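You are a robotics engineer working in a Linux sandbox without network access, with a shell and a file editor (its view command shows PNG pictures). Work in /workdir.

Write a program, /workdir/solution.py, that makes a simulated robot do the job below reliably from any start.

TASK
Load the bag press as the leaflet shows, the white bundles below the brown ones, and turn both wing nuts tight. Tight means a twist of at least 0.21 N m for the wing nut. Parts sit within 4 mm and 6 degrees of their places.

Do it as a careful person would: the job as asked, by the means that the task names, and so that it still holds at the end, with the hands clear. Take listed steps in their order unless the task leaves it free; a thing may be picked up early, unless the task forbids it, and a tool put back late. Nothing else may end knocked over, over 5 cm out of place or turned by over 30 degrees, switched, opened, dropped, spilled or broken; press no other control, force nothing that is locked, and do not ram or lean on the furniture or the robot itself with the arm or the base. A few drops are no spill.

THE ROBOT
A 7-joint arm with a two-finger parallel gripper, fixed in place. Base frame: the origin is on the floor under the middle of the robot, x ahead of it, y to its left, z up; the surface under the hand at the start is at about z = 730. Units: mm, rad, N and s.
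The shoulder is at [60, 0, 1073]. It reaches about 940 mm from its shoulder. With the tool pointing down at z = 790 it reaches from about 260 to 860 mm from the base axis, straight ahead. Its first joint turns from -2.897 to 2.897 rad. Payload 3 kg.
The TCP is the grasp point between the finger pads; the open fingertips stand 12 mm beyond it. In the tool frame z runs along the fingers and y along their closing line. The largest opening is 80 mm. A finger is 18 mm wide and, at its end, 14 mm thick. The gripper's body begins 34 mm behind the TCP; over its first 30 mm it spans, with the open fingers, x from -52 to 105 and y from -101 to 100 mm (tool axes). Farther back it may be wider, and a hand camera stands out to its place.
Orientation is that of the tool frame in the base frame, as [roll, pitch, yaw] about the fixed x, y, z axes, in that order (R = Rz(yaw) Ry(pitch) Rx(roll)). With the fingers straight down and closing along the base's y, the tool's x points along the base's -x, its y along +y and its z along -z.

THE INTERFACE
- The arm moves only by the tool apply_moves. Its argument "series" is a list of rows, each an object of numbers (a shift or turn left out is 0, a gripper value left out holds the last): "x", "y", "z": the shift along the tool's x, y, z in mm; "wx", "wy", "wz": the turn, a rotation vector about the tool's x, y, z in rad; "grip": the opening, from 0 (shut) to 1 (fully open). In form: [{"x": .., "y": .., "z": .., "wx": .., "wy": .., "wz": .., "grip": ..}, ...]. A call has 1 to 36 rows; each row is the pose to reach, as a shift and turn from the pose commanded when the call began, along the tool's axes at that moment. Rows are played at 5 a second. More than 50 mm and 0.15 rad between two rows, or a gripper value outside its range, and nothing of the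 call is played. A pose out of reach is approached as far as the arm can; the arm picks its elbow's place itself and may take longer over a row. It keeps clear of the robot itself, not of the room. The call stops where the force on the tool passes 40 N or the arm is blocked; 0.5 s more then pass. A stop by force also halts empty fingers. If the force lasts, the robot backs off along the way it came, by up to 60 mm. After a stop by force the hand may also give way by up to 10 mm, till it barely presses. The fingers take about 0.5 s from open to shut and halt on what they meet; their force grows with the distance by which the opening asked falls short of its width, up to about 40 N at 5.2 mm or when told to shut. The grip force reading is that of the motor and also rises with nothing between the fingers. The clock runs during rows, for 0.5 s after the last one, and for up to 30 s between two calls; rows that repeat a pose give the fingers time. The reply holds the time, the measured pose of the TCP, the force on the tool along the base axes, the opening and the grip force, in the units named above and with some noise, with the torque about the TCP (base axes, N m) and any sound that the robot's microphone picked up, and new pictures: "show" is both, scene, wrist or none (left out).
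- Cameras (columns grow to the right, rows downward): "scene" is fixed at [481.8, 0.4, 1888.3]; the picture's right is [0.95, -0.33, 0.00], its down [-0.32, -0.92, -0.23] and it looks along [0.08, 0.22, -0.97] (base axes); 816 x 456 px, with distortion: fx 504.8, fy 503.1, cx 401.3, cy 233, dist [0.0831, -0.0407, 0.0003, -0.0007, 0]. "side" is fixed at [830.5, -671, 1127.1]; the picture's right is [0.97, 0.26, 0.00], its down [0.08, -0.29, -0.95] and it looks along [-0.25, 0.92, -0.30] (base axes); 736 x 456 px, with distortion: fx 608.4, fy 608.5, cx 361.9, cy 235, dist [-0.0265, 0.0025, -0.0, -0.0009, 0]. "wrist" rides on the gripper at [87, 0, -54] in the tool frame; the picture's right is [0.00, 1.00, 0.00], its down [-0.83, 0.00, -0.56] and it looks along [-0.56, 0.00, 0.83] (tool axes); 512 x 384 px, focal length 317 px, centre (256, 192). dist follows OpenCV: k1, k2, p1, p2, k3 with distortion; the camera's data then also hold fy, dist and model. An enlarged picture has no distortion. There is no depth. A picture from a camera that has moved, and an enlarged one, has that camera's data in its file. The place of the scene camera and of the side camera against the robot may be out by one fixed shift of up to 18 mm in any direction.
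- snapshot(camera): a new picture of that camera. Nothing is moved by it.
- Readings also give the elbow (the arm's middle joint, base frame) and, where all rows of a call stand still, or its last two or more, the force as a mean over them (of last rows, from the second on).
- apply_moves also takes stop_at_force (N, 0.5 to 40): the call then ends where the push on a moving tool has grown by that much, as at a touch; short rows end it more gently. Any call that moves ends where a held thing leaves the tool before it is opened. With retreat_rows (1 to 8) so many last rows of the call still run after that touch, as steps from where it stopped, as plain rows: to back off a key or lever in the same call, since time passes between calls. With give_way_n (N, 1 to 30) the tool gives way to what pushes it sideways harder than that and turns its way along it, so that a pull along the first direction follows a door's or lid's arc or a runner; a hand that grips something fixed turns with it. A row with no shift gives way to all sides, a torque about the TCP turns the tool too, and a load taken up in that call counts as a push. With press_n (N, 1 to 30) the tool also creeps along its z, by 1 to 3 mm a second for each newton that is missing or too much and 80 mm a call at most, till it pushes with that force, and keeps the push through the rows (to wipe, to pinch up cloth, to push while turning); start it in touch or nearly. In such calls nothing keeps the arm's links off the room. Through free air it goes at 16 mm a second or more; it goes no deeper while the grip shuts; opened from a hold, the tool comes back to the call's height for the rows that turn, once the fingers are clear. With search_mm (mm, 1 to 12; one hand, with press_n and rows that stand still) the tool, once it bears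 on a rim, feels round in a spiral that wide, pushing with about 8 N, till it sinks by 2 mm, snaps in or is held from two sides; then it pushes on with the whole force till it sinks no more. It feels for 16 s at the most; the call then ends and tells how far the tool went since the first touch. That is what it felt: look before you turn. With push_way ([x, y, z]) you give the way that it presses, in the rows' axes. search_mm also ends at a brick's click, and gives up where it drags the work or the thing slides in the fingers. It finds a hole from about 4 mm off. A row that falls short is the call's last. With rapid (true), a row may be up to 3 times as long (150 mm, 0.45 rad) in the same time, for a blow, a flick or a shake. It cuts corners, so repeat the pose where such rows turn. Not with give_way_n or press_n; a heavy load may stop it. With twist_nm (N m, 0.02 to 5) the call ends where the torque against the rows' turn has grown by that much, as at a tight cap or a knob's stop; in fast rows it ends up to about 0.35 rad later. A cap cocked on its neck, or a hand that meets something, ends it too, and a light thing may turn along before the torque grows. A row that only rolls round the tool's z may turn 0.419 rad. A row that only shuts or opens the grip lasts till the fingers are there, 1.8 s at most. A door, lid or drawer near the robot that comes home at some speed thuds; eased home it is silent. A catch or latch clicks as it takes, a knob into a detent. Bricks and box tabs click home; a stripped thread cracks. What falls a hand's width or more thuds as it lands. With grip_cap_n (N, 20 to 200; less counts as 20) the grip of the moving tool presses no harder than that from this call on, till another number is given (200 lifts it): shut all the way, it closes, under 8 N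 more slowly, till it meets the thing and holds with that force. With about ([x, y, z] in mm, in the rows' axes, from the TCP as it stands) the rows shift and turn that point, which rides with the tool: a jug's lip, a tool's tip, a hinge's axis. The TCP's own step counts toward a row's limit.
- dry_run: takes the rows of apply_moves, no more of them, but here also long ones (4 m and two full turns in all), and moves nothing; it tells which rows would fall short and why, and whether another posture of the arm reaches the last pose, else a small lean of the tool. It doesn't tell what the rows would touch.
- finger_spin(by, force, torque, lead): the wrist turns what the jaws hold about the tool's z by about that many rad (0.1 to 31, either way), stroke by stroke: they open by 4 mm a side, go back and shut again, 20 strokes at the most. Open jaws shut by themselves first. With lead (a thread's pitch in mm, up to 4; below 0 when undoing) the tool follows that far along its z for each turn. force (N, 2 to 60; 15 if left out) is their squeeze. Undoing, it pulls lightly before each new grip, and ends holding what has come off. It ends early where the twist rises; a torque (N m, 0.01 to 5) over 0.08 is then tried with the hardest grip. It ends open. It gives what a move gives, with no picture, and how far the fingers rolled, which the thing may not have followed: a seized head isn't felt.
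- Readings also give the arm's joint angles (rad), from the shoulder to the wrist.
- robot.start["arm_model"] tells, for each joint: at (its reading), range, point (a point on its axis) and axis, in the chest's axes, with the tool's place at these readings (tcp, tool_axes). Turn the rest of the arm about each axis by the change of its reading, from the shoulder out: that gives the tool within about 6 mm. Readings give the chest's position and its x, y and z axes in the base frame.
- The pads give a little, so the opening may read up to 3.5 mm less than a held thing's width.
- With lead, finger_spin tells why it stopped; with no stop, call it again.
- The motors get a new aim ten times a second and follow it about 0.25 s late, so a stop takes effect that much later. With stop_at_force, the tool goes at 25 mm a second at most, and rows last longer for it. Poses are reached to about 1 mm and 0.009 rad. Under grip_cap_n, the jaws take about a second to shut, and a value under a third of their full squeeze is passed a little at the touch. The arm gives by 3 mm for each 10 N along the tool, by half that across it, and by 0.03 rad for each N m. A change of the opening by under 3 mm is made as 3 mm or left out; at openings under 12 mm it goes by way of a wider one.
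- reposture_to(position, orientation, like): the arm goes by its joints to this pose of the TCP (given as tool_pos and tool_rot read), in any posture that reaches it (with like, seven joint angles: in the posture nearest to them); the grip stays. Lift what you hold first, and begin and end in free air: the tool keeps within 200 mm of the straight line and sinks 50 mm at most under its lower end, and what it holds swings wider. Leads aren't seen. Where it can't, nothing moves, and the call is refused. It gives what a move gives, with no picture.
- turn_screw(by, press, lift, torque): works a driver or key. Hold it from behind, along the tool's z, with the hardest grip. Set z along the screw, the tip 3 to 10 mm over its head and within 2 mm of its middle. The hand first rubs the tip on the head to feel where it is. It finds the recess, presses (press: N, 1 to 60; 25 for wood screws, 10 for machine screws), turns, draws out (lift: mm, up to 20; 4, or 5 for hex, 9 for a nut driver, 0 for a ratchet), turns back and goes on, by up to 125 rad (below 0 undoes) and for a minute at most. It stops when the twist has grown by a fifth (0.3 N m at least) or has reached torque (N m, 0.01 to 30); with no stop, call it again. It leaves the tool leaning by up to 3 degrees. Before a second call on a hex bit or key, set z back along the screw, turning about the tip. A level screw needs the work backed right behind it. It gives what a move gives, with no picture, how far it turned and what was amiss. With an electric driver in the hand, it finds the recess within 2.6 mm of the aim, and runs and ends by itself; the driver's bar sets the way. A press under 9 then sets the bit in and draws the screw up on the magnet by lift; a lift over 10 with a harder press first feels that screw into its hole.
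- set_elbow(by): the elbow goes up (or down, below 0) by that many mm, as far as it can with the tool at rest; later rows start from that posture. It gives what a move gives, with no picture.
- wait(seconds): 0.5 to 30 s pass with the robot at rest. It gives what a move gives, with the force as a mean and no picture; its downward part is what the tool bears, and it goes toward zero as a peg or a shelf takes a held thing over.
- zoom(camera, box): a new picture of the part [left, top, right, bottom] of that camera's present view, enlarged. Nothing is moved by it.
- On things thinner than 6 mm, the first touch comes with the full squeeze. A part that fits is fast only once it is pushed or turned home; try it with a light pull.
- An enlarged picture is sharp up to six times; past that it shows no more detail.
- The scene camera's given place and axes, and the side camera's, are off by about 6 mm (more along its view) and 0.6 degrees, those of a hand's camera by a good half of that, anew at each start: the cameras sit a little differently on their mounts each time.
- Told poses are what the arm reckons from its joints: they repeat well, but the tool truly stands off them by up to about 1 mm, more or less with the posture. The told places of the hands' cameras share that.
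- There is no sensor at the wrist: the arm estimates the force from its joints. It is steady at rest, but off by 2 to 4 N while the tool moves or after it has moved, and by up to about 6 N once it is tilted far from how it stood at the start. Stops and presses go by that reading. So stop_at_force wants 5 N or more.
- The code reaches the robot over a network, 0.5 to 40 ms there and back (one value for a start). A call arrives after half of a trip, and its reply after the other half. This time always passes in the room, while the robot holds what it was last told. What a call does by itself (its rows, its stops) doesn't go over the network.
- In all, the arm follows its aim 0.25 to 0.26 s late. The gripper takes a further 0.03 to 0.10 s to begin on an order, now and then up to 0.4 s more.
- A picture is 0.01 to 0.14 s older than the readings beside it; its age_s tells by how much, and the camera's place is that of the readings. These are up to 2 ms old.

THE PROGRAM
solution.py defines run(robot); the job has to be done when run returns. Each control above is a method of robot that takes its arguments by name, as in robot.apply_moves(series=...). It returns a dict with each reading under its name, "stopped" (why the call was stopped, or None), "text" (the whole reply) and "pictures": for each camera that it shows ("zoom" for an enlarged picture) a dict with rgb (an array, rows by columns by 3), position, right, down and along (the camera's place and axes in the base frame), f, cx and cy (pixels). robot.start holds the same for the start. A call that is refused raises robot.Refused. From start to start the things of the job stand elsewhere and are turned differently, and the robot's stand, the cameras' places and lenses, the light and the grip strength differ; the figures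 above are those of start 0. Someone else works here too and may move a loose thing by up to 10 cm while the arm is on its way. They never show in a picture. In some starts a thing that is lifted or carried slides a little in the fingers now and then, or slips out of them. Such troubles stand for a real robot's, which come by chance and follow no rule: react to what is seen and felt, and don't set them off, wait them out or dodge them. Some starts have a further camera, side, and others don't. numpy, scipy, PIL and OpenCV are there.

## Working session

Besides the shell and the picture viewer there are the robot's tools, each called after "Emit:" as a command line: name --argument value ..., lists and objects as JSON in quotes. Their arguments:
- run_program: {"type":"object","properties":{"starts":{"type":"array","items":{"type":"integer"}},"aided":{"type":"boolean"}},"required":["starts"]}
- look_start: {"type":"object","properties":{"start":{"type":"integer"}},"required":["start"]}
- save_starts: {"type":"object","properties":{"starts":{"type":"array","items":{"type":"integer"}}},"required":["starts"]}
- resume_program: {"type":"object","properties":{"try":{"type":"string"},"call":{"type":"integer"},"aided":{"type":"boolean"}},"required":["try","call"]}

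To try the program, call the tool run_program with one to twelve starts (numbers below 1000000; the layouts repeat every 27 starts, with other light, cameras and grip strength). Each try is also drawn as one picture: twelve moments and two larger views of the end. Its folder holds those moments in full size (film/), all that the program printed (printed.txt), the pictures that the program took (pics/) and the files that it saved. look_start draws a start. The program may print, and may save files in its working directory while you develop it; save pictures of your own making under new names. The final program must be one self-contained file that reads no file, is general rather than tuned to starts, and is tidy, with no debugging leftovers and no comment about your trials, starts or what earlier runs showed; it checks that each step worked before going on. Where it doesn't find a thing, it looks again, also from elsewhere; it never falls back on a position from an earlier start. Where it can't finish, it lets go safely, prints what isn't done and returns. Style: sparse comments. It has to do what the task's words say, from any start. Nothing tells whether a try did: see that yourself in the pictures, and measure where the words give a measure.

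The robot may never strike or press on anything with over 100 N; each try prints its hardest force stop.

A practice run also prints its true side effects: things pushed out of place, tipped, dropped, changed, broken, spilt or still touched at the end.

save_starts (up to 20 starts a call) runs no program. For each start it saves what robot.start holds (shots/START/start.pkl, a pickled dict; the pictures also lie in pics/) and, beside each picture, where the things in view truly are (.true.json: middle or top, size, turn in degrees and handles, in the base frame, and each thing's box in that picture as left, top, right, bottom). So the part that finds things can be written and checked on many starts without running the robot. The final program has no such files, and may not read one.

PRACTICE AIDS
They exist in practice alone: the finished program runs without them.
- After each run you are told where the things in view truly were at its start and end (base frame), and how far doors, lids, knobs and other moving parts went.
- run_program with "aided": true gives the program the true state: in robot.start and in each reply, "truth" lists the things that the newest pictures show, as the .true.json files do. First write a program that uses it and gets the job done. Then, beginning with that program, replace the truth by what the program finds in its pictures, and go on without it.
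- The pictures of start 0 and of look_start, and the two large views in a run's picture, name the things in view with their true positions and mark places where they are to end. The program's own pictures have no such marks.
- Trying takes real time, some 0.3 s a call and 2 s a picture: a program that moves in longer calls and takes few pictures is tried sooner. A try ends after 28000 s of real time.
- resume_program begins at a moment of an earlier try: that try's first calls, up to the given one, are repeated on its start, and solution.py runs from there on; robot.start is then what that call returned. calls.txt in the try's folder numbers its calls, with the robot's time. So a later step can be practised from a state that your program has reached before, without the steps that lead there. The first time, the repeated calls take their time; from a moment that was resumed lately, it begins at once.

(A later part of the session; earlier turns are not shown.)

Emit:
run_program --starts '[1120,1121,1122,1123,1124,1125,1126,1127,1128,1129,1130,1131]'

```text
start 1120: the program ran to its end; ended at 1127 s after 717 calls; force stops 0; side effects: none; picture: runs/058_start1120/film.png
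truly, at the start (base frame, mm): press bed middle [402.0, 498.0, 801.0], turned -40.0 degrees; white bag bundle middle [135.0, 611.0, 738.0], turned 47.0 degrees; press board middle [559.0, 339.0, 735.0], turned 40.0 degrees; white bag bundle middle [357.0, 371.0, 738.0], turned 133.0 degrees; press board middle [603.0, 259.0, 735.0], turned 45.0 degrees; brown bag bundle middle [193.0, 552.0, 738.0], turned 49.0 degrees; press board middle [808.0, 233.0, 735.0], turned -94.0 degrees; brown bag bundle middle [-9.0, 771.0, 738.0], turned 0.0 degrees; press beam middle [522.0, 582.0, 741.0], turned -61.0 degrees; washer middle [272.0, 725.0, 748.0], turned -45.0 degrees; washer middle [311.0, 686.0, 748.0], turned -45.0 degrees; wing nut middle [383.0, 735.0, 739.0], turned -139.0 degrees; wing nut middle [38.0, 631.0, 739.0], turned 109.0 degrees; washer rest middle [258.0, 739.0, 738.0], turned -45.0 degrees
truly, at the end (base frame, mm): press bed middle [402.0, 498.0, 801.0], turned -40.0 degrees; white bag bundle middle [402.0, 499.0, 776.0], turned -40.0 degrees; press board middle [402.0, 500.0, 764.0], turned 140.0 degrees; white bag bundle middle [403.0, 498.0, 751.0], turned 140.0 degrees; press board middle [402.0, 499.0, 789.0], turned 140.0 degrees; brown bag bundle middle [402.0, 500.0, 802.0], turned -40.0 degrees; press board middle [402.0, 499.0, 815.0], turned -40.0 degrees; brown bag bundle middle [404.0, 497.0, 827.0], turned -41.0 degrees; press beam middle [402.0, 499.0, 846.0], turned -40.0 degrees; washer middle [320.0, 568.0, 859.0], turned -60.0 degrees; washer middle [485.0, 429.0, 859.0], turned -76.0 degrees; wing nut middle [485.0, 428.0, 874.0], turned -23.0 degrees; wing nut middle [320.0, 568.0, 874.0], turned 49.0 degrees
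calls 717 troubles:

start 1121: the program ran to its end; ended at 1103 s after 736 calls; force stops 0; side effects: none; picture: runs/058_start1121/film.png
truly, at the start (base frame, mm): press bed middle [462.0, 445.0, 801.0], turned -55.0 degrees; white bag bundle middle [183.0, 568.0, 738.0], turned 47.0 degrees; press board middle [688.0, 389.0, 735.0], turned 45.0 degrees; white bag bundle middle [359.0, 345.0, 738.0], turned -63.0 degrees; press board middle [656.0, 238.0, 735.0], turned 48.0 degrees; brown bag bundle middle [253.0, 523.0, 738.0], turned 49.0 degrees; press board middle [838.0, 158.0, 735.0], turned 32.0 degrees; brown bag bundle middle [98.0, 637.0, 738.0], turned -107.0 degrees; press beam middle [446.0, 725.0, 741.0], turned -45.0 degrees; washer middle [312.0, 681.0, 748.0], turned -55.0 degrees; washer middle [343.0, 636.0, 748.0], turned -55.0 degrees; wing nut middle [139.0, 798.0, 739.0], turned -3.0 degrees; wing nut middle [272.0, 763.0, 747.0], turned -147.0 degrees; washer rest middle [300.0, 697.0, 738.0], turned -55.0 degrees
truly, at the end (base frame, mm): press bed middle [462.0, 444.0, 801.0], turned -55.0 degrees; white bag bundle middle [463.0, 445.0, 776.0], turned -56.0 degrees; press board middle [463.0, 444.0, 764.0], turned 124.0 degrees; white bag bundle middle [462.0, 444.0, 751.0], turned -56.0 degrees; press board middle [463.0, 445.0, 815.0], turned 124.0 degrees; brown bag bundle middle [463.0, 445.0, 802.0], turned -55.0 degrees; press board middle [463.0, 445.0, 789.0], turned -56.0 degrees; brown bag bundle middle [462.0, 445.0, 828.0], turned 125.0 degrees; press beam middle [464.0, 445.0, 846.0], turned 124.0 degrees; washer middle [401.0, 534.0, 859.0], turned -71.0 degrees; washer middle [524.0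, 356.0, 859.0], turned -86.0 degrees; wing nut middle [401.0, 533.0, 874.0], turned 127.0 degrees; wing nut middle [523.0, 355.0, 874.0], turned 107.0 degrees
calls 736 troubles:

start 1122: the program ran to its end; ended at 1175 s after 759 calls; force stops 1, the hardest at 40 N; side effects: none; picture: runs/058_start1122/film.png
truly, at the start (base frame, mm): press bed middle [309.0, 385.0, 801.0], turned -136.0 degrees; white bag bundle middle [149.0, 473.0, 738.0], turned 40.0 degrees; press board middle [600.0, 257.0, 735.0], turned 57.0 degrees; white bag bundle middle [378.0, 177.0, 738.0], turned -71.0 degrees; press board middle [653.0, 114.0, 735.0], turned 28.0 degrees; brown bag bundle middle [216.0, 428.0, 738.0], turned 46.0 degrees; press board middle [732.0, 19.0, 735.0], turned 40.0 degrees; brown bag bundle middle [49.0, 569.0, 738.0], turned -23.0 degrees; press beam middle [363.0, 662.0, 741.0], turned 132.0 degrees; washer middle [258.0, 587.0, 748.0], turned -43.0 degrees; washer middle [298.0, 550.0, 748.0], turned -43.0 degrees; wing nut middle [154.0, 637.0, 739.0], turned -86.0 degrees; wing nut middle [98.0, 714.0, 739.0], turned -74.0 degrees; washer rest middle [244.0, 601.0, 738.0], turned -43.0 degrees; leaflet middle [685.0, 604.0, 863.0], turned -46.0 degrees
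truly, at the end (base frame, mm): press bed middle [308.0, 384.0, 801.0], turned -136.0 degrees; white bag bundle middle [309.0, 384.0, 776.0], turned 44.0 degrees; press board middle [309.0, 384.0, 764.0], turned 44.0 degrees; white bag bundle middle [310.0, 384.0, 751.0], turned 44.0 degrees; press board middle [309.0, 384.0, 789.0], turned 44.0 degrees; brown bag bundle middle [309.0, 384.0, 828.0], turned 44.0 degrees; press board middle [309.0, 384.0, 815.0], turned 44.0 degrees; brown bag bundle middle [309.0, 384.0, 802.0], turned -137.0 degrees; press beam middle [309.0, 384.0, 846.0], turned 44.0 degrees; washer middle [387.0, 459.0, 859.0], turned -59.0 degrees; washer middle [231.0, 309.0, 859.0], turned -44.0 degrees; wing nut middle [231.0, 310.0, 874.0], turned 131.0 degrees; wing nut middle [386.0, 459.0, 874.0], turned -56.0 degrees
calls 759 troubles: lay_slab the board doesn't go down | set_down row 13: the held thing left the tool

start 1123: the program ran to its end; ended at 1245 s after 794 calls; force stops 0; side effects: none; picture: runs/058_start1123/film.png
truly, at the start (base frame, mm): press bed middle [415.0, 333.0, 801.0], turned -37.0 degrees; white bag bundle middle [415.0, 709.0, 738.0], turned 113.0 degrees; press board middle [545.0, 186.0, 735.0], turned 42.0 degrees; white bag bundle middle [260.0, 282.0, 738.0], turned 104.0 degrees; press board middle [597.0, 120.0, 735.0], turned 44.0 degrees; brown bag bundle middle [226.0, 451.0, 738.0], turned 47.0 degrees; press board middle [743.0, 71.0, 735.0], turned 70.0 degrees; brown bag bundle middle [24.0, 656.0, 738.0], turned -111.0 degrees; press beam middle [494.0, 426.0, 741.0], turned -47.0 degrees; washer middle [272.0, 583.0, 748.0], turned -45.0 degrees; washer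 middle [311.0, 544.0, 748.0], turned -45.0 degrees; wing nut middle [154.0, 563.0, 739.0], turned -162.0 degrees; wing nut middle [199.0, 729.0, 739.0], turned 120.0 degrees
truly, at the end (base frame, mm): press bed middle [415.0, 333.0, 801.0], turned -37.0 degrees; white bag bundle middle [415.0, 333.0, 776.0], turned 143.0 degrees; press board middle [415.0, 334.0, 764.0], turned -37.0 degrees; white bag bundle middle [413.0, 334.0, 751.0], turned 143.0 degrees; press board middle [415.0, 333.0, 789.0], turned 143.0 degrees; brown bag bundle middle [416.0, 332.0, 828.0], turned -36.0 degrees; press board middle [415.0, 334.0, 815.0], turned 144.0 degrees; brown bag bundle middle [415.0, 334.0, 802.0], turned 143.0 degrees; press beam middle [415.0, 334.0, 846.0], turned -37.0 degrees; washer middle [502.0, 269.0, 859.0], turned -91.0 degrees; washer middle [328.0, 398.0, 859.0], turned -61.0 degrees; wing nut middle [501.0, 268.0, 874.0], turned 100.0 degrees; wing nut middle [328.0, 397.0, 874.0], turned -55.0 degrees
calls 794 troubles: drag the fingers found nothing to press on

start 1124: the program ran to its end; ended at 1151 s after 765 calls; force stops 0; side effects: none; picture: runs/058_start1124/film.png
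truly, at the start (base frame, mm): press bed middle [533.0, 398.0, 801.0], turned -45.0 degrees; white bag bundle middle [175.0, 509.0, 738.0], turned -51.0 degrees; press board middle [625.0, 187.0, 735.0], turned 45.0 degrees; white bag bundle middle [410.0, 270.0, 738.0], turned -45.0 degrees; press board middle [730.0, 118.0, 735.0], turned 44.0 degrees; brown bag bundle middle [307.0, 454.0, 738.0], turned 42.0 degrees; press board middle [829.0, 56.0, 735.0], turned 45.0 degrees; brown bag bundle middle [237.0, 798.0, 738.0], turned -8.0 degrees; press beam middle [653.0, 514.0, 741.0], turned 128.0 degrees; washer middle [387.0, 616.0, 748.0], turned -58.0 degrees; washer middle [416.0, 569.0, 748.0], turned -58.0 degrees; wing nut middle [309.0, 715.0, 740.0], turned 122.0 degrees; wing nut middle [425.0, 727.0, 739.0], turned -10.0 degrees; washer rest middle [376.0, 633.0, 738.0], turned -58.0 degrees
truly, at the end (base frame, mm): press bed middle [532.0, 397.0, 801.0], turned -45.0 degrees; white bag bundle middle [532.0, 398.0, 776.0], turned -45.0 degrees; press board middle [532.0, 398.0, 764.0], turned 135.0 degrees; white bag bundle middle [533.0, 397.0, 751.0], turned -45.0 degrees; press board middle [533.0, 399.0, 789.0], turned 135.0 degrees; brown bag bundle middle [532.0, 398.0, 802.0], turned -45.0 degrees; press board middle [533.0, 399.0, 815.0], turned 135.0 degrees; brown bag bundle middle [532.0, 399.0, 827.0], turned -46.0 degrees; press beam middle [533.0, 399.0, 846.0], turned 135.0 degrees; washer middle [456.0, 475.0, 859.0], turned -73.0 degrees; washer middle [609.0, 321.0, 859.0], turned -89.0 degrees; wing nut middle [609.0, 321.0, 874.0], turned 144.0 degrees; wing nut middle [456.0, 474.0, 874.0], turned 56.0 degrees
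calls 765 troubles: set_down the nut slipped out

start 1125: the program ran to its end; ended at 1038 s after 688 calls; force stops 0; side effects: none; picture: runs/058_start1125/film.png
truly, at the start (base frame, mm): press bed middle [466.0, 381.0, 801.0], turned -43.0 degrees; white bag bundle middle [199.0, 598.0, 738.0], turned 24.0 degrees; press board middle [567.0, 212.0, 735.0], turned 45.0 degrees; white bag bundle middle [426.0, 257.0, 738.0], turned -50.0 degrees; press board middle [671.0, 197.0, 735.0], turned 48.0 degrees; brown bag bundle middle [279.0, 485.0, 738.0], turned 38.0 degrees; press board middle [803.0, 142.0, 735.0], turned 42.0 degrees; brown bag bundle middle [101.0, 748.0, 738.0], turned -133.0 degrees; press beam middle [520.0, 501.0, 741.0], turned 128.0 degrees; washer middle [343.0, 654.0, 748.0], turned -45.0 degrees; washer middle [382.0, 615.0, 748.0], turned -45.0 degrees; wing nut middle [309.0, 832.0, 739.0], turned 8.0 degrees; wing nut middle [423.0, 695.0, 739.0], turned -146.0 degrees
truly, at the end (base frame, mm): press bed middle [466.0, 381.0, 801.0], turned -44.0 degrees; white bag bundle middle [467.0, 382.0, 776.0], turned -44.0 degrees; press board middle [466.0, 382.0, 764.0], turned -43.0 degrees; white bag bundle middle [466.0, 382.0, 751.0], turned -43.0 degrees; press board middle [466.0, 382.0, 789.0], turned 136.0 degrees; brown bag bundle middle [467.0, 382.0, 802.0], turned -44.0 degrees; press board middle [466.0, 382.0, 815.0], turned 136.0 degrees; brown bag bundle middle [466.0, 382.0, 827.0], turned 136.0 degrees; press beam middle [467.0, 382.0, 846.0], turned 136.0 degrees; washer middle [388.0, 456.0, 859.0], turned -61.0 degrees; washer middle [545.0, 307.0, 859.0], turned -76.0 degrees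; wing nut middle [388.0, 456.0, 874.0], turned 166.0 degrees; wing nut middle [544.0, 307.0, 874.0], turned -36.0 degrees
calls 688 troubles:

start 1126: the program ran to its end; ended at 1085 s after 725 calls; force stops 0; side effects: none; picture: runs/058_start1126/film.png
truly, at the start (base frame, mm): press bed middle [426.0, 295.0, 801.0], turned -30.0 degrees; white bag bundle middle [167.0, 477.0, 738.0], turned 40.0 degrees; press board middle [602.0, 190.0, 735.0], turned 51.0 degrees; white bag bundle middle [311.0, 209.0, 738.0], turned -54.0 degrees; press board middle [683.0, 117.0, 735.0], turned 42.0 degrees; brown bag bundle middle [224.0, 391.0, 738.0], turned 62.0 degrees; press board middle [700.0, -16.0, 735.0], turned -145.0 degrees; brown bag bundle middle [107.0, 610.0, 738.0], turned -40.0 degrees; press beam middle [520.0, 423.0, 741.0], turned 119.0 degrees; washer middle [298.0, 563.0, 748.0], turned -50.0 degrees; washer middle [334.0, 521.0, 748.0], turned -50.0 degrees; wing nut middle [48.0, 506.0, 739.0], turned 148.0 degrees; wing nut middle [406.0, 603.0, 739.0], turned 77.0 degrees
truly, at the end (base frame, mm): press bed middle [426.0, 294.0, 801.0], turned -30.0 degrees; white bag bundle middle [426.0, 296.0, 776.0], turned -30.0 degrees; press board middle [426.0, 295.0, 815.0], turned 150.0 degrees; white bag bundle middle [426.0, 295.0, 751.0], turned -30.0 degrees; press board middle [426.0, 295.0, 764.0], turned 150.0 degrees; brown bag bundle middle [426.0, 295.0, 828.0], turned -30.0 degrees; press board middle [425.0, 295.0, 789.0], turned -30.0 degrees; brown bag bundle middle [426.0, 295.0, 802.0], turned -30.0 degrees; press beam middle [426.0, 296.0, 846.0], turned 150.0 degrees; washer middle [333.0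, 350.0, 859.0], turned -66.0 degrees; washer middle [519.0, 240.0, 859.0], turned -80.0 degrees; wing nut middle [519.0, 240.0, 874.0], turned 97.0 degrees; wing nut middle [332.0, 349.0, 874.0], turned 96.0 degrees
calls 725 troubles:

start 1127: the program ran to its end; ended at 1035 s after 690 calls; force stops 0; side effects: none; picture: runs/058_start1127/film.png
truly, at the start (base frame, mm): press bed middle [414.0, 337.0, 801.0], turned -40.0 degrees; white bag bundle middle [157.0, 487.0, 738.0], turned 41.0 degrees; press board middle [549.0, 192.0, 735.0], turned 38.0 degrees; white bag bundle middle [338.0, 220.0, 738.0], turned -52.0 degrees; press board middle [632.0, 148.0, 735.0], turned 45.0 degrees; brown bag bundle middle [209.0, 417.0, 738.0], turned 51.0 degrees; press board middle [730.0, 110.0, 735.0], turned -142.0 degrees; brown bag bundle middle [56.0, 622.0, 738.0], turned 142.0 degrees; press beam middle [576.0, 440.0, 741.0], turned -46.0 degrees; washer middle [271.0, 585.0, 748.0], turned -39.0 degrees; washer middle [314.0, 551.0, 748.0], turned -39.0 degrees; wing nut middle [240.0, 637.0, 747.0], turned 31.0 degrees; wing nut middle [363.0, 634.0, 739.0], turned 7.0 degrees; washer rest middle [256.0, 598.0, 738.0], turned -39.0 degrees
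truly, at the end (base frame, mm): press bed middle [414.0, 337.0, 801.0], turned -40.0 degrees; white bag bundle middle [414.0, 338.0, 776.0], turned -40.0 degrees; press board middle [415.0, 338.0, 815.0], turned -40.0 degrees; white bag bundle middle [416.0, 337.0, 751.0], turned -40.0 degrees; press board middle [415.0, 337.0, 764.0], turned 140.0 degrees; brown bag bundle middle [415.0, 339.0, 802.0], turned -40.0 degrees; press board middle [415.0, 337.0, 789.0], turned -40.0 degrees; brown bag bundle middle [415.0, 338.0, 828.0], turned 140.0 degrees; press beam middle [416.0, 338.0, 846.0], turned -40.0 degrees; washer middle [332.0, 407.0, 859.0], turned -54.0 degrees; washer middle [498.0, 268.0, 859.0], turned -69.0 degrees; wing nut middle [497.0, 268.0, 874.0], turned 101.0 degrees; wing nut middle [331.0, 406.0, 874.0], turned 55.0 degrees
calls 690 troubles:

start 1128: the program ran to its end; ended at 1072 s after 702 calls; force stops 0; side effects: none; picture: runs/058_start1128/film.png
truly, at the start (base frame, mm): press bed middle [418.0, 404.0, 801.0], turned -41.0 degrees; white bag bundle middle [145.0, 527.0, 738.0], turned 28.0 degrees; press board middle [561.0, 278.0, 735.0], turned 47.0 degrees; white bag bundle middle [385.0, 189.0, 738.0], turned 128.0 degrees; press board middle [599.0, 144.0, 735.0], turned 43.0 degrees; brown bag bundle middle [248.0, 373.0, 738.0], turned -7.0 degrees; press board middle [748.0, 80.0, 735.0], turned 59.0 degrees; brown bag bundle middle [55.0, 789.0, 738.0], turned -20.0 degrees; press beam middle [502.0, 512.0, 741.0], turned -55.0 degrees; washer middle [268.0, 638.0, 748.0], turned -43.0 degrees; washer middle [308.0, 600.0, 748.0], turned -43.0 degrees; wing nut middle [201.0, 814.0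, 739.0], turned -138.0 degrees; wing nut middle [380.0, 676.0, 739.0], turned 50.0 degrees; washer rest middle [254.0, 651.0, 738.0], turned -43.0 degrees
truly, at the end (base frame, mm): press bed middle [418.0, 404.0, 801.0], turned -41.0 degrees; white bag bundle middle [418.0, 405.0, 776.0], turned -42.0 degrees; press board middle [418.0, 405.0, 815.0], turned -41.0 degrees; white bag bundle middle [417.0, 404.0, 751.0], turned 139.0 degrees; press board middle [417.0, 405.0, 764.0], turned 139.0 degrees; brown bag bundle middle [417.0, 405.0, 802.0], turned -42.0 degrees; press board middle [418.0, 405.0, 789.0], turned 139.0 degrees; brown bag bundle middle [419.0, 405.0, 828.0], turned -41.0 degrees; press beam middle [418.0, 406.0, 846.0], turned -41.0 degrees; washer middle [337.0, 476.0, 859.0], turned -59.0 degrees; washer middle [499.0, 334.0, 859.0], turned -74.0 degrees; wing nut middle [499.0, 333.0, 874.0], turned 106.0 degrees; wing nut middle [337.0, 475.0, 874.0], turned 129.0 degrees
calls 702 troubles:

start 1129: the program ran to its end; ended at 1200 s after 786 calls; force stops 0; side effects: none; picture: runs/058_start1129/film.png
truly, at the start (base frame, mm): press bed middle [467.0, 381.0, 801.0], turned 128.0 degrees; white bag bundle middle [180.0, 536.0, 738.0], turned 48.0 degrees; press board middle [564.0, 200.0, 735.0], turned 41.0 degrees; white bag bundle middle [393.0, 268.0, 738.0], turned 136.0 degrees; press board middle [654.0, 142.0, 735.0], turned 42.0 degrees; brown bag bundle middle [242.0, 461.0, 738.0], turned 33.0 degrees; press board middle [744.0, 68.0, 735.0], turned -121.0 degrees; brown bag bundle middle [57.0, 656.0, 738.0], turned 172.0 degrees; press beam middle [558.0, 544.0, 741.0], turned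 -26.0 degrees; washer middle [295.0, 629.0, 748.0], turned -40.0 degrees; washer middle [337.0, 594.0, 748.0], turned -40.0 degrees; wing nut middle [400.0, 698.0, 739.0], turned -137.0 degrees; wing nut middle [329.0, 545.0, 739.0], turned -124.0 degrees; washer rest middle [279.0, 642.0, 738.0], turned -40.0 degrees
truly, at the end (base frame, mm): press bed middle [467.0, 381.0, 801.0], turned 128.0 degrees; white bag bundle middle [465.0, 382.0, 776.0], turned -52.0 degrees; press board middle [467.0, 381.0, 764.0], turned -52.0 degrees; white bag bundle middle [466.0, 380.0, 751.0], turned 128.0 degrees; press board middle [467.0, 382.0, 789.0], turned 128.0 degrees; brown bag bundle middle [467.0, 383.0, 802.0], turned -53.0 degrees; press board middle [467.0, 383.0, 814.0], turned -52.0 degrees; brown bag bundle middle [467.0, 383.0, 827.0], turned 128.0 degrees; press beam middle [467.0, 383.0, 846.0], turned -52.0 degrees; washer middle [400.0, 467.0, 859.0], turned -55.0 degrees; washer middle [534.0, 297.0, 859.0], turned -85.0 degrees; wing nut middle [533.0, 296.0, 874.0], turned -36.0 degrees; wing nut middle [400.0, 466.0, 874.0], turned 18.0 degrees
calls 786 troubles: check the brown bundle isn't where it was | hold_over the brown bundle slipped out

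start 1130: the program ran to its end; ended at 1022 s after 687 calls; force stops 0; side effects: none; picture: runs/058_start1130/film.png
truly, at the start (base frame, mm): press bed middle [424.0, 443.0, 801.0], turned -53.0 degrees; white bag bundle middle [187.0, 598.0, 738.0], turned 42.0 degrees; press board middle [596.0, 302.0, 735.0], turned 48.0 degrees; white bag bundle middle [353.0, 326.0, 738.0], turned -33.0 degrees; press board middle [729.0, 308.0, 735.0], turned 48.0 degrees; brown bag bundle middle [217.0, 506.0, 738.0], turned 39.0 degrees; press board middle [769.0, 81.0, 735.0], turned 77.0 degrees; brown bag bundle middle [103.0, 719.0, 738.0], turned -36.0 degrees; press beam middle [495.0, 642.0, 741.0], turned 128.0 degrees; washer middle [296.0, 685.0, 748.0], turned -50.0 degrees; washer middle [331.0, 642.0, 748.0], turned -50.0 degrees; wing nut middle [148.0, 794.0, 739.0], turned 90.0 degrees; wing nut middle [51.0, 656.0, 739.0], turned 45.0 degrees
truly, at the end (base frame, mm): press bed middle [425.0, 442.0, 801.0], turned -53.0 degrees; white bag bundle middle [425.0, 443.0, 776.0], turned -53.0 degrees; press board middle [425.0, 442.0, 764.0], turned 127.0 degrees; white bag bundle middle [426.0, 442.0, 751.0], turned -53.0 degrees; press board middle [426.0, 442.0, 815.0], turned 127.0 degrees; brown bag bundle middle [426.0, 441.0, 802.0], turned -53.0 degrees; press board middle [425.0, 443.0, 789.0], turned 127.0 degrees; brown bag bundle middle [425.0, 443.0, 828.0], turned -53.0 degrees; press beam middle [425.0, 443.0, 846.0], turned 127.0 degrees; washer middle [360.0, 529.0, 859.0], turned -66.0 degrees; washer middle [490.0, 355.0, 859.0], turned -81.0 degrees; wing nut middle [489.0, 356.0, 874.0], turned 83.0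 degrees; wing nut middle [360.0, 528.0, 874.0], turned -51.0 degrees
calls 687 troubles:

start 1131: the program ran to its end; ended at 1341 s after 873 calls; force stops 0; side effects: none; picture: runs/058_start1131/film.png
truly, at the start (base frame, mm): press bed middle [552.0, 347.0, 801.0], turned -41.0 degrees; white bag bundle middle [289.0, 520.0, 738.0], turned -27.0 degrees; press board middle [693.0, 196.0, 735.0], turned -141.0 degrees; white bag bundle middle [460.0, 247.0, 738.0], turned -74.0 degrees; press board middle [746.0, 124.0, 735.0], turned 45.0 degrees; brown bag bundle middle [366.0, 726.0, 738.0], turned 140.0 degrees; press board middle [820.0, 0.0, 735.0], turned -151.0 degrees; brown bag bundle middle [192.0, 697.0, 738.0], turned -116.0 degrees; press beam middle [626.0, 433.0, 741.0], turned -46.0 degrees; washer middle [406.0, 557.0, 748.0], turned -49.0 degrees; washer middle [442.0, 516.0, 748.0], turned -49.0 degrees; wing nut middle [546.0, 641.0, 739.0], turned -90.0 degrees; wing nut middle [659.0, 528.0, 739.0], turned 172.0 degrees; washer rest middle [392.0, 572.0, 738.0], turned -49.0 degrees
truly, at the end (base frame, mm): press bed middle [552.0, 347.0, 801.0], turned -41.0 degrees; white bag bundle middle [552.0, 349.0, 776.0], turned -40.0 degrees; press board middle [553.0, 348.0, 815.0], turned -41.0 degrees; white bag bundle middle [553.0, 348.0, 751.0], turned -41.0 degrees; press board middle [551.0, 348.0, 763.0], turned 139.0 degrees; brown bag bundle middle [554.0, 348.0, 828.0], turned 139.0 degrees; press board middle [553.0, 348.0, 789.0], turned -41.0 degrees; brown bag bundle middle [553.0, 349.0, 802.0], turned 140.0 degrees; press beam middle [553.0, 348.0, 847.0], turned -41.0 degrees; washer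 middle [471.0, 419.0, 859.0], turned -64.0 degrees; washer middle [635.0, 277.0, 859.0], turned -79.0 degrees; wing nut middle [470.0, 418.0, 874.0], turned -65.0 degrees; wing nut middle [634.0, 277.0, 874.0], turned 95.0 degrees
calls 873 troubles: hold_over the beam slipped out | set_down the nut slipped out | hold_over the nut slipped out | hold_over row 6: the held thing left the tool
```

```bash
cd /workdir; dev/lg 058_start1122 '' 150 | grep -B9 -A8 "doesn't go down" | cut -c1-140; echo ======; dev/lg 058_start1123 '' 170 | grep -v slabs_in | grep -B4 -A6 'found nothing' | cut -c1-150; echo ====== last twists; for s in $(seq 1120 1131); do dev/lg 058_start$s '= roll' 200 | grep -- '-> False' | tail -2 | sed 's/.* T \([-0-9.]*\) op.*/\1/' | tr '\n' ' '; echo -n '| '; done
```

```text
fit <0.3 0.2 -0.6 -0.0> 0.96
> take board<653.8 114.5 730.0 27.5>0.89 G<636.1 105.2 743.5 h27.5/0.0>68 #138
= lower 743.50 8 -> True <636.8 105.4 743.2 h27.6/-0.3> F [1.6, 0.4, 1.7] T -0.13 op 68.00 
= grip 0 -> 55.40 <636.7 105.5 743.2 h27.6/-0.3> F [1.2, 0.2, 1.6] T -0.15 op 55.40 
> hold_over [<308.7 384.9 786.0 44.3> <308.7 384.9 786.0 -135.7>] 4 #140
= in_hand board [-1.3, 0.1, 1.2] [-0.0, 0.1, -0.1] 0.96
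= settle <295.8 372.5 890.5 h44.3/-0.3> <296.0 372.9 891.0 h44.0/-0.5>
< hold_over <295.8 372.5 800.5 h44.3/-0.3>
= lower 798.48 8 -> False <295.9 372.7 885.2 h44.0/-0.5> F [0.0, -0.2, -1.1] T -0.11 op 55.40 1: the force on the tool chang
!! lay_slab the board doesn't go down
> recover #150
> set_down <636.1 105.2 743.5 h27.5/0.0> #150
STOP #152 stopped in row 13: the held thing left the tool; the commanded pose is now the measured one
key heard thud
!! set_down stopped in row 13: the held thing left the tool; the commanded pose is now the measured one
= grip 80 -> 79.90 <636.1 104.3 924.8 h27.4/-0.2> F [0.2, 0.0, 0.3] T -0.18 op 79.90 
> slab_laid #153
. fit_stud 0.88
======
< measure_metal washer<271.4 583.5 746.0 0.0>0.93
= drag brown bundle<225.4 451.6 730.0 47.9>0.69 True -> [<225.4 451.6 758.0 h137.9/0.0> [[-8.1, -8.9, 0.0] [-16.1, -17.8, 0.0]]]
> drag brown bundle<225.4 451.6 730.0 47.9>0.69 <225.4 451.6 758.0 h137.9/0.0> [[-8.1, -8.9, 0.0] [-16.1, -17.8, 0.0]] #259
= lower 751.04 6 29 -> True <226.0 450.9 751.1 h137.9/-0.2> F [1.0, 1.8, 2.1] T 0.17 op 0.00 
!! drag the fingers found nothing to press on
> recover #264
= grip 80 -> 80.00 <226.2 451.2 925.5 h138.0/-0.1> F [0.0, 0.6, 1.2] T 0.07 op 80.00 
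> slab_laid #266
. fit_stud 0.88
= stud_tip -1 2.51 -> [501.3, 269.6, 872.0]
. fit_stud 0.82
====== last twists
0.66 0.83 | 0.81 0.48 | 0.64 0.59 | 0.62 0.72 | 0.69 0.57 | 0.60 0.74 | 0.54 0.67 | 0.97 0.81 | 0.69 0.30 | 0.51 0.70 | 0.90 0.88 | 0.71 0.62 | 
```

```bash
cd /workdir && cat dev/build.sh && dev/build.sh final && python3 dev/lint.py; wc -l solution.py; grep -n "#" solution.py | head -100; grep -n "print(" solution.py; grep -n "open(" solution.py
```

```text
#!/bin/bash
cd /workdir
cat src/?_*.py > solution.py
[ "$1" = final ] || cat dev/trace.py $1 >> solution.py
python3 -m py_compile solution.py && (python3 -m pyflakes solution.py 2>/dev/null; wc -l solution.py)
2354 solution.py
unused {'_', '__matmul__', 'run'}
undefined set()
blank runs []
2354 solution.py
26:# ---------------------------------------------------------------- geometry
113:# ---------------------------------------------------------------- the arm
315:# ---------------------------------------------------------------- pictures
517:# ---------------------------------------------------------------- the parts
518:# Each has its origin under its middle. An outline gives the points and tangents of the edges that an eye sees.
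628:# ---------------------------------------------------------------- finding things by colour and size
703:        # At the table's edge it runs on into the pale floor.
749:        # From close by, a part on the table's edge can be told from the grey floor beyond it.
900:# ---------------------------------------------------------------- room for the hand
1061:# ---------------------------------------------------------------- planning
1392:# ---------------------------------------------------------------- moving and holding
1512:# ---------------------------------------------------------------- looking
1862:            # Its sides mirror the table, so a small tilt can't be told.
1947:# ---------------------------------------------------------------- the job
2328:        # The fingers may slide on the hub till they bear on the wings, so only a look tells if the nut turned.
2350:            print(f"Stopped at {name}: {trouble}. Not done: {', '.join(step[0] for step in steps[done:])}.")
```

```bash
cd /workdir && sed -n 1,520p solution.py
```

```text
"""Loads the bag press and tightens its two wing nuts. Units: mm, rad, N."""
import heapq
import math
from contextlib import suppress
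from dataclasses import dataclass
from functools import cache, partial
from itertools import cycle, islice, product, takewhile
from math import pi, radians

import cv2
import numpy as np
from scipy.optimize import least_squares
from scipy.spatial.transform import Rotation

UP = np.array([0.0, 0.0, 1.0])


class Trouble(Exception):
    """A step didn't work."""


class Missing(Trouble):
    """A full search found nothing."""


# ---------------------------------------------------------------- geometry

def rotation(vector):
    return cv2.Rodrigues(np.asarray(vector, float))[0]


def turn_between(a, b):
    """The turn from orientation a to b, as a vector in base axes."""
    return Rotation.from_matrix(b @ a.T).as_rotvec()


def yawed(angle):
    return rotation([0, 0, angle])


def way(angle):
    return np.array([math.cos(angle), math.sin(angle), 0.0])


def heading(v):
    return math.atan2(v[1], v[0])


def wrap(angle, period=2 * pi):
    return (angle + period / 2) % period - period / 2


def length(v):
    return float(np.linalg.norm(v))


def at_height(p, z):
    return np.array([p[0], p[1], z])


def hand_at(angle, pitch=0.0):
    """Fingers down, the tool's x at this heading; a positive pitch raises the camera."""
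    return yawed(angle) @ np.diag([1.0, -1.0, -1.0]) @ rotation([0, pitch, 0])


@dataclass
class Pose:
    p: np.ndarray
    R: np.ndarray

    def __matmul__(self, other):
        return Pose(self.p + self.R @ other.p, self.R @ other.R)

    def inverse(self):
        return Pose(-self.R.T @ self.p, self.R.T)

    def place(self, points):
        return np.asarray(points, float) @ self.R.T + self.p

    def local(self, points):
        return (np.asarray(points, float) - self.p) @ self.R

    def shifted(self, by):
        return Pose(self.p + by, self.R)

    def lifted_to(self, z):
        return Pose(at_height(self.p, z), self.R)

    def nudged(self, step):
        """Shifted and turned along its own axes."""
        return self @ Pose(np.asarray(step[:3], float), rotation(step[3:]))

    def toward(self, other, part):
        return Pose(self.p + part * (other.p - self.p), rotation(part * turn_between(self.R, other.R)) @ self.R)

    def apart(self, other):
        return length(other.p - self.p), length(turn_between(self.R, other.R))

    def steps_to(self, other, step):
        off, askew = self.apart(other)
        n = max(1, math.ceil(off / step), math.ceil(askew / 0.13))
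        return [self.toward(other, i / n) for i in range(1, n + 1)]

    @property
    def yaw(self):
        return heading(self.R[:, 0])


def frame(x=0.0, y=0.0, z=0.0, yaw=0.0):
    return Pose(np.array([x, y, z], float), yawed(yaw))


# ---------------------------------------------------------------- the arm

LIMB_RADIUS = 58.0


def tool_pose(reading):
    return Pose(np.array(reading["tool_pos"], float), Rotation.from_euler("xyz", reading["tool_rot"]).as_matrix())


class Chain:
    """The arm's kinematics, with the elbow kept upright."""

    def __init__(self, start):
        model = start["arm_model"]
        chest = Pose(np.array(start["chest position"], float), np.array(start["chest axes"], float).T)
        self.zero = np.array(model["at"])
        self.low, self.high = np.array(model["range"]).T
        self.points = chest.place(model["point"])
        self.axes = np.array(model["axis"]) @ chest.R.T
        self.axes /= np.linalg.norm(self.axes, axis=1, keepdims=True)
        self.tool = Pose(chest.place(model["tcp"]), chest.R @ np.array(model["tool_axes"]).T)
        self.shoulder, elbow, wrist = self.points[[0, 3, 5]]
        self.span = length(elbow - self.shoulder) + length(wrist - elbow)
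        self.wrist = self.tool.local(wrist)

    def azimuth(self, p):
        return heading(p - self.shoulder)

    def radius(self, p):
        return length((p - self.shoulder)[:2])

    def polar(self, azimuth, radius, z):
        return at_height(self.shoulder + radius * way(azimuth), z)

    def forward(self, q):
        R, t = np.eye(3), np.zeros(3)
        points, axes = np.empty((7, 3)), np.empty((7, 3))
        for i, angle in enumerate(q - self.zero):
            points[i], axes[i] = R @ self.points[i] + t, R @ self.axes[i]
            R = R @ rotation(self.axes[i] * angle)
            t = points[i] - R @ self.points[i]
        return Pose(t, R) @ self.tool, points, axes

    def limbs(self, q):
        """The middles of balls of LIMB_RADIUS that make up the wrist and the forearm."""
        _, points, axes = self.forward(q)
        offsets = np.array([(0, -15), (0, 35), (0, 80), (-70, 70), (-140, 45), (-210, 0)])
        return np.vstack([points[5] + offsets @ axes[4:6], (points[5] + points[6]) / 2])

    def roll_of(self, pose):
        """Roughly the last joint's angle at this pose."""
        z = pose.R[:, 2]
        upright = rotation(np.cross(z, -UP) * math.acos(min(1, -z[2])) / max(length(z[:2]), 1e-9)) @ pose.R
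        middle = (self.low[6] + self.high[6]) / 2
        return middle + wrap(pi - heading(upright[:, 0]) + self.azimuth(pose.p) - middle)

    def slack(self, pose):
        """How much farther the arm could stretch."""
        shoulder = pose.local(self.shoulder)
        return self.span - math.hypot(length(shoulder[:2]) - length(self.wrist[:2]), shoulder[2] - self.wrist[2])

    def solve(self, pose, margin=0.1):
        """Joint angles for the pose, or None where a joint would be nearer than margin to its stop."""
        if self.slack(pose) < 0:
            return None
        q = np.array([self.azimuth(pose.p), 0.6, 0, 1.6, 0, 0.9, self.roll_of(pose)])
        free = [0, 1, 3, 4, 5, 6]
        for _ in range(40):
            tool, points, axes = self.forward(q)
            error = np.r_[(pose.p - tool.p) / 300, turn_between(tool.R, pose.R)]
            if length(error) < 2e-3:
                inside = np.all(q > self.low + margin) and np.all(q < self.high - margin)
                return q if inside and abs(q[4]) < 1.4 else None
            J = np.c_[np.cross(axes, tool.p - points) / 300, axes][free].T
            step = np.linalg.solve(J.T @ J + 1e-3 * np.eye(6), J.T @ error)
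            q[free] += step * min(1, 0.5 / length(step))
            q[3] = max(q[3], 0.4)
        return None


class Arm:
    def __init__(self, robot):
        self.robot = robot
        self.chain = Chain(robot.start)
        self.note(robot.start)
        self.aim = self.pose

    def note(self, reply):
        self.reply = reply
        self.pose = tool_pose(reply)
        self.joints = np.array(reply["joint angles"])
        self.opening = reply["opening"]
        return reply

    def rows(self, poses):
        names = ("x", "y", "z", "wx", "wy", "wz")
        steps = [np.r_[pose.p - self.aim.p, turn_between(self.aim.R, pose.R)].reshape(2, 3) @ self.aim.R
                 for pose in poses]
        return [dict(zip(names, step.ravel().tolist())) for step in steps]

    def play(self, poses, opening=None, **options):
        """Goes through the poses; tells whether it came to the last one."""
        for first in range(0, len(poses), 18):
            part = poses[first:first + 18]
            rows = self.rows(part)
            if opening is not None:
                rows[0]["grip"] = opening / 80
            self.note(self.robot.apply_moves(series=rows, **options))
            off, askew = self.pose.apart(part[-1])
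            if self.reply["stopped"] or off > 6 or askew > 0.06:
                self.aim = self.pose
                return False
            self.aim = part[-1] if options else part[-1].toward(self.pose, 0.4)
        return True

    def line(self, goal, step=40, **options):
        return self.play(self.aim.steps_to(goal, step) + [goal], **options)

    def move(self, goal, **options):
        if not self.line(goal, **options):
            raise Trouble(self.reply["stopped"] or "the arm fell short")

    def settle(self, goal):
        """Works off what is left of the way after a move."""
        self.move(goal)
        for _ in range(4):
            off, askew = self.pose.apart(goal)
            if off < 0.5 and askew < 0.004:
                return
            self.aim = self.pose.toward(self.aim, 0.3)
            self.play([goal] * 2)

    def lower(self, z, force, gentle=10):
        """Goes straight down to z, slowly for the last mm; tells whether it got there without a touch."""
        goal = self.aim.lifted_to(z)
        near = goal.lifted_to(min(z + gentle, self.aim.p[2]))
        poses = self.aim.steps_to(near, 20) + near.steps_to(goal, 2) + [goal]
        reached = self.play(poses, stop_at_force=force)
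        self.aim = goal.lifted_to(self.aim.p[2])
        return reached

    def ease_off(self):
        """Takes the load off the hand after a touch from above."""
        self.play([self.aim.lifted_to(self.pose.p[2] + 0.5)] * 2)

    def roll(self, angle, sink, step, **options):
        """Turns about the tool's z and sinks along it; tells whether nothing stopped it."""
        n = math.ceil(abs(angle) / step)
        rows = [{"wz": angle * i / n, "z": sink * i / n} for i in range(1, n + 1)]
        self.note(self.robot.apply_moves(series=rows, **options))
        as_planned = not self.reply["stopped"] and "press_n" not in options
        self.aim = self.aim.nudged([0, 0, sink, 0, 0, angle]) if as_planned else self.pose
        return not self.reply["stopped"]

    def grip(self, opening, **options):
        self.note(self.robot.apply_moves(series=[{"grip": opening / 80}] * 2, **options))
        return self.opening

    def travel(self, path, opening=None):
        """Follows a long path, and brings the elbow back upright where it drifts."""
        n = math.ceil((len(path) + 1) / math.ceil((len(path) + 1) / 14))
        path = path + path[-1:]
        for first in range(0, len(path), n):
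            part = path[first:first + n]
            self.play(part, opening)
            if self.reply["stopped"]:
                raise Trouble(self.reply["stopped"])
            joints = self.chain.solve(part[-1], 0.02)
            if joints is not None and np.abs(joints - self.joints).max() > (0.3 if first + n < len(path) else 0.12):
                self.reposture(part[-1], joints)
        off, askew = self.pose.apart(path[-1])
        if off > 6 or askew > 0.06:
            raise Trouble("the arm fell short")

    def reposture(self, pose, joints):
        angles = Rotation.from_matrix(pose.R).as_euler("xyz")
        try:
            self.note(self.robot.reposture_to(position=pose.p.tolist(), orientation=angles.tolist(),
                                              like=joints.tolist()))
        except self.robot.Refused:
            return
        self.aim = self.pose

    def sweep(self, start, goal):
        """Poses on an arc round the shoulder, rolling the way that the last joint allows."""
        chain = self.chain
        ends = []
        for pose in (start, goal):
            azimuth, roll = chain.azimuth(pose.p), chain.roll_of(pose)
            lean = turn_between(hand_at(pi - roll), yawed(-azimuth) @ pose.R)
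            ends.append(np.r_[azimuth, chain.radius(pose.p), pose.p[2], roll, lean])

        def pose_at(s):
            azimuth, radius, z, roll, *lean = ends[0] + s * (ends[1] - ends[0])
            return Pose(chain.polar(azimuth, radius, z), yawed(azimuth) @ rotation(lean) @ hand_at(pi - roll))

        probes = [pose_at(s) for s in np.linspace(0, 1, 13)]
        gaps = np.array([a.apart(b) for a, b in zip(probes, probes[1:])])
        n = max(1, math.ceil(12 * (gaps / [42, 0.135]).max()))
        return [pose_at(i / n) for i in range(1, n + 1)]


# ---------------------------------------------------------------- pictures

def camera_pose(picture):
    axes = np.c_[picture["right"], picture["down"], picture["along"]]
    return Pose(np.array(picture["position"], float), Rotation.from_matrix(axes).as_matrix())


def sample(image, pixels):
    return cv2.remap(image, np.asarray(pixels, np.float32), None, cv2.INTER_LINEAR, borderMode=cv2.BORDER_REPLICATE)


def ramp(x, zero, one):
    return np.clip((x - zero) / (one - zero), 0, 1)


def edge_strength(change):
    """The size of a change of colour, with hue counting more than brightness."""
    return np.linalg.norm(3 * change - 2 * change.mean(-1, keepdims=True), axis=-1)


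class View:
    """A picture and its camera. Its tones are log(red/green), log(blue/green) and log(green)."""

    def __init__(self, picture):
        self.rgb = cv2.GaussianBlur(np.asarray(picture["rgb"], np.float32), (0, 0), 0.7)
        red, green, blue = cv2.split(np.log(self.rgb + 4))
        self.tones = cv2.merge([red - green, blue - green, green])
        self.pose = self.told = camera_pose(picture)
        self.focal = np.array([picture["f"], picture.get("fy", picture["f"])])
        self.middle = np.array([picture["cx"], picture["cy"]]) - 0.5
        self.radial = picture["dist"][:2] if "dist" in picture else (0, 0)
        self.size = np.array(self.rgb.shape[1::-1])
        self.blind = np.zeros(self.rgb.shape[:2], np.uint8)
        smooth = cv2.blur(self.rgb, (1, 5))
        self.noise = 2 * np.percentile(edge_strength(smooth[::4, 2::4] - smooth[::4, :-2:4]), 40)

    def project(self, points):
        local = self.pose.local(points)
        flat = np.clip(local[..., :2] / np.maximum(local[..., 2:], 1), -1.2, 1.2)
        r2 = (flat ** 2).sum(-1, keepdims=True)
        return flat * (1 + self.radial[0] * r2 + self.radial[1] * r2 ** 2) * self.focal + self.middle

    def holds(self, pixels, border=0):
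        return np.all((pixels >= border) & (pixels <= self.size - 1 - border), axis=-1)

    def pixels_per_mm(self, point):
        return self.focal[0] / self.pose.local(point)[2]

    def table_tone(self):
        """The table is the greenest large thing in view."""
        tones = self.tones[::3, ::3].reshape(-1, 3)
        return np.median(tones[tones[:, 0] < np.percentile(tones[:, 0], 12) + 0.06], axis=0)

    def on_level(self, pixel, z):
        ray = self.pose.R @ np.r_[(pixel - self.middle) / self.focal, 1]
        return self.pose.p + ray * (z - self.pose.p[2]) / ray[2]

    def from_above(self, point, half, grain):
        """Part of the picture, as the camera would take it if it looked straight down."""
        n = round(half / grain)
        x, y = np.meshgrid(*[np.arange(-n, n + 1) * grain] * 2)
        eye = (self.pose.p - point) / grain
        return View({"rgb": sample(self.rgb, self.project(point + np.dstack([x, -y, 0 * x]))),
                     "position": self.pose.p, "right": (1, 0, 0), "down": (0, -1, 0), "along": -UP,
                     "f": eye[2], "cx": n + eye[0] + 0.5, "cy": n - eye[1] + 0.5})

    def edges_near(self, pixels, normals, reach):
        """For each pixel, the offset along its normal to the likeliest edge, and how clear that is."""
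        steps = np.arange(-math.ceil(reach) - 2, math.ceil(reach) + 3)
        grid = pixels[:, None] + steps[:, None] * normals[:, None]
        along = normals[:, None, ::-1] * [1, -1]
        profile = sum(sample(self.rgb, grid + t * along) for t in (-1.5, 0, 1.5)) / 3
        slope = edge_strength(profile[:, 2:] - profile[:, :-2])
        before, here, after = slope[:, :-2], slope[:, 1:-1], slope[:, 2:]
        offsets = steps[2:-2] + np.clip(0.5 * (after - before) / np.maximum(2 * here - before - after, 1e-6), -1, 1)
        peak = np.maximum(here - self.noise, 0) * ((here >= before) & (here > after))
        clear = peak / (peak + 15)
        best = np.arange(len(pixels)), np.argmax(clear * np.exp(-(offsets / reach) ** 2), axis=1)
        return offsets[best], clear[best]


class Camera:
    """Its told pose is corrected by base, in the base frame, and by mount, in its own."""

    def __init__(self, robot, name):
        self.robot, self.name = robot, name
        self.base = self.mount = frame()

    def corrected(self, view):
        view.pose = self.base @ view.told @ self.mount
        return view

    def snapshot(self):
        return self.corrected(View(self.robot.snapshot(camera=self.name)["pictures"][self.name]))


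class HandCamera(Camera):
    def __init__(self, arm):
        super().__init__(arm.robot, "wrist")
        self.arm = arm
        self.lens = View(arm.robot.start["pictures"]["wrist"])
        self.eye = arm.pose.inverse() @ self.lens.told

    def pose_at(self, tool):
        return tool @ self.eye @ self.mount

    def snapshot(self):
        """The fingers leave two blind spots."""
        view = super().snapshot()
        for finger in np.split(self.arm.pose.place(fingers(self.arm.opening)), 2):
            cv2.fillConvexPoly(view.blind, cv2.convexHull(np.int32(view.project(finger))), 1)
        view.blind = cv2.dilate(view.blind, np.ones((9, 9)))
        return view

    def zoom(self, point, radius):
        lens = self.lens
        lens.pose = self.pose_at(self.arm.pose)
        half = lens.size * np.clip(radius * lens.pixels_per_mm(point) / lens.size[1], 1 / 12, 1 / 2)
        middle = np.clip(lens.project(point), half, lens.size - half)
        box = np.r_[middle - half, middle + half].round().astype(int).tolist()
        return self.corrected(View(self.robot.zoom(camera=self.name, box=box)["pictures"]["zoom"]))


def drawn(view, outline, pose):
    """An outline's points, with their pixels and their normals in the picture."""
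    points, tangents = outline(pose.local(view.pose.p))
    pixels = view.project(pose.place(points))
    ahead = view.project(pose.place(points + 0.1 * tangents)) - pixels
    return points, pixels, ahead[:, ::-1] * [1, -1] / (np.linalg.norm(ahead, axis=1, keepdims=True) + 1e-9)


def search_edges(view, outline, guesses, reach, grain):
    """Slides each guess over the picture, up to reach mm and level; gives (score, pose) pairs, the best first."""
    scale = min(1.0, 1 / (grain * view.pixels_per_mm(guesses[0].p)))
    small = cv2.resize(view.rgb, None, fx=scale, fy=scale, interpolation=cv2.INTER_AREA)
    gx, gy = (cv2.Sobel(small, cv2.CV_32F, *d, scale=0.25) for d in ((1, 0), (0, 1)))
    slopes = [edge_strength(gx * math.cos(a) + gy * math.sin(a)) for a in np.arange(12) * pi / 12]
    n = math.ceil(reach * scale * view.pixels_per_mm(guesses[0].p))
    maps = np.array([np.pad(cv2.GaussianBlur(np.maximum(here - across, 0) / (here + 12), (0, 0), 0.8), 2 * n + 1)
                     for here, across in zip(slopes, slopes[6:] + slopes[:6])])
    windows = np.lib.stride_tricks.sliding_window_view(maps, (2 * n + 1, 2 * n + 1), axis=(1, 2))
    found = []
    for guess in guesses:
        _, pixels, normals = drawn(view, outline, guess)
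        bins = np.round(np.arctan2(normals[:, 1], normals[:, 0]) * 12 / pi).astype(int) % 12
        corners = np.round((pixels + 0.5) * scale - 0.5).astype(int) + n + 1
        u, v = np.clip(corners, 0, np.array(windows.shape[2:0:-1]) - 1).T
        _, score, _, shift = cv2.minMaxLoc(windows[bins, v, u].mean(0))
        pixel = view.project(guess.p) + (np.array(shift) - n) / scale
        found.append((score, Pose(view.on_level(pixel, guess.p[2]), guess.R)))
    return sorted(found, key=lambda pair: -pair[0])


def fit_edges(views, outline, pose_of, spread, reaches):
    """Fits an outline to the edges in the views.

    pose_of(x, view) poses it for the unknowns x, which start at 0 and are known to about spread.
    reaches are the search widths in mm, round by round. Gives x and the share of the outline that lies on an edge.
    """
    spread = np.asarray(spread, float)
    x = np.zeros(len(spread))
    share = 0.0
    for reach in reaches:
        rows = []
        for view in views:
            pose = pose_of(x, view)
            points, pixels, normals = drawn(view, outline, pose)
            seen = view.holds(pixels, 4)
            if seen.sum() < 8:
                continue
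            points, pixels, normals = points[seen], pixels[seen], normals[seen]
            wide = max(1.5, reach * view.pixels_per_mm(pose.p))
            offsets, clear = view.edges_near(pixels, normals, wide)
            slopes = [((view.project(pose_of(x + 1e-3 * step, view).place(points)) - pixels) * normals).sum(1) / 1e-3
                      for step in np.diag(spread)]
            rows.append(np.c_[np.transpose(slopes), offsets, clear, np.full(len(points), wide)])
        if not rows:
            return x, 0.0
        rows = np.vstack(rows)
        J, (offsets, clear, wide) = rows[:, :-3], rows[:, -3:].T
        step = np.zeros(len(x))
        for tolerance in (0.6, 0.4, 0.3, 0.3):
            weights = clear / (1 + ((offsets - J @ step) / (tolerance * wide)) ** 2) ** 2 / (1 + 0.3 * wide) ** 2
            step = np.linalg.solve((J.T * weights) @ J + np.eye(len(x)), (J.T * weights) @ offsets - x / spread)
        x = x + step * spread
        share = float(np.mean(ramp(clear, 0.1, 0.4) * np.exp(-((offsets - J @ step) / (0.7 * wide)) ** 2)))
    return x, share


def fit_pose(views, outline, guess, spread, reaches):
    """Refines a pose; spread holds how far it may be off along and about its own axes."""
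    free = np.flatnonzero(spread)

    def pose_of(x, _=None):
        step = np.zeros(6)
        step[free] = x
        return guess.nudged(step)

    x, share = fit_edges(views, outline, pose_of, np.asarray(spread)[free], reaches)
    return pose_of(x), share


# ---------------------------------------------------------------- the parts
# Each has its origin under its middle. An outline gives the points and tangents of the edges that an eye sees.

TABLE = 730.0
```

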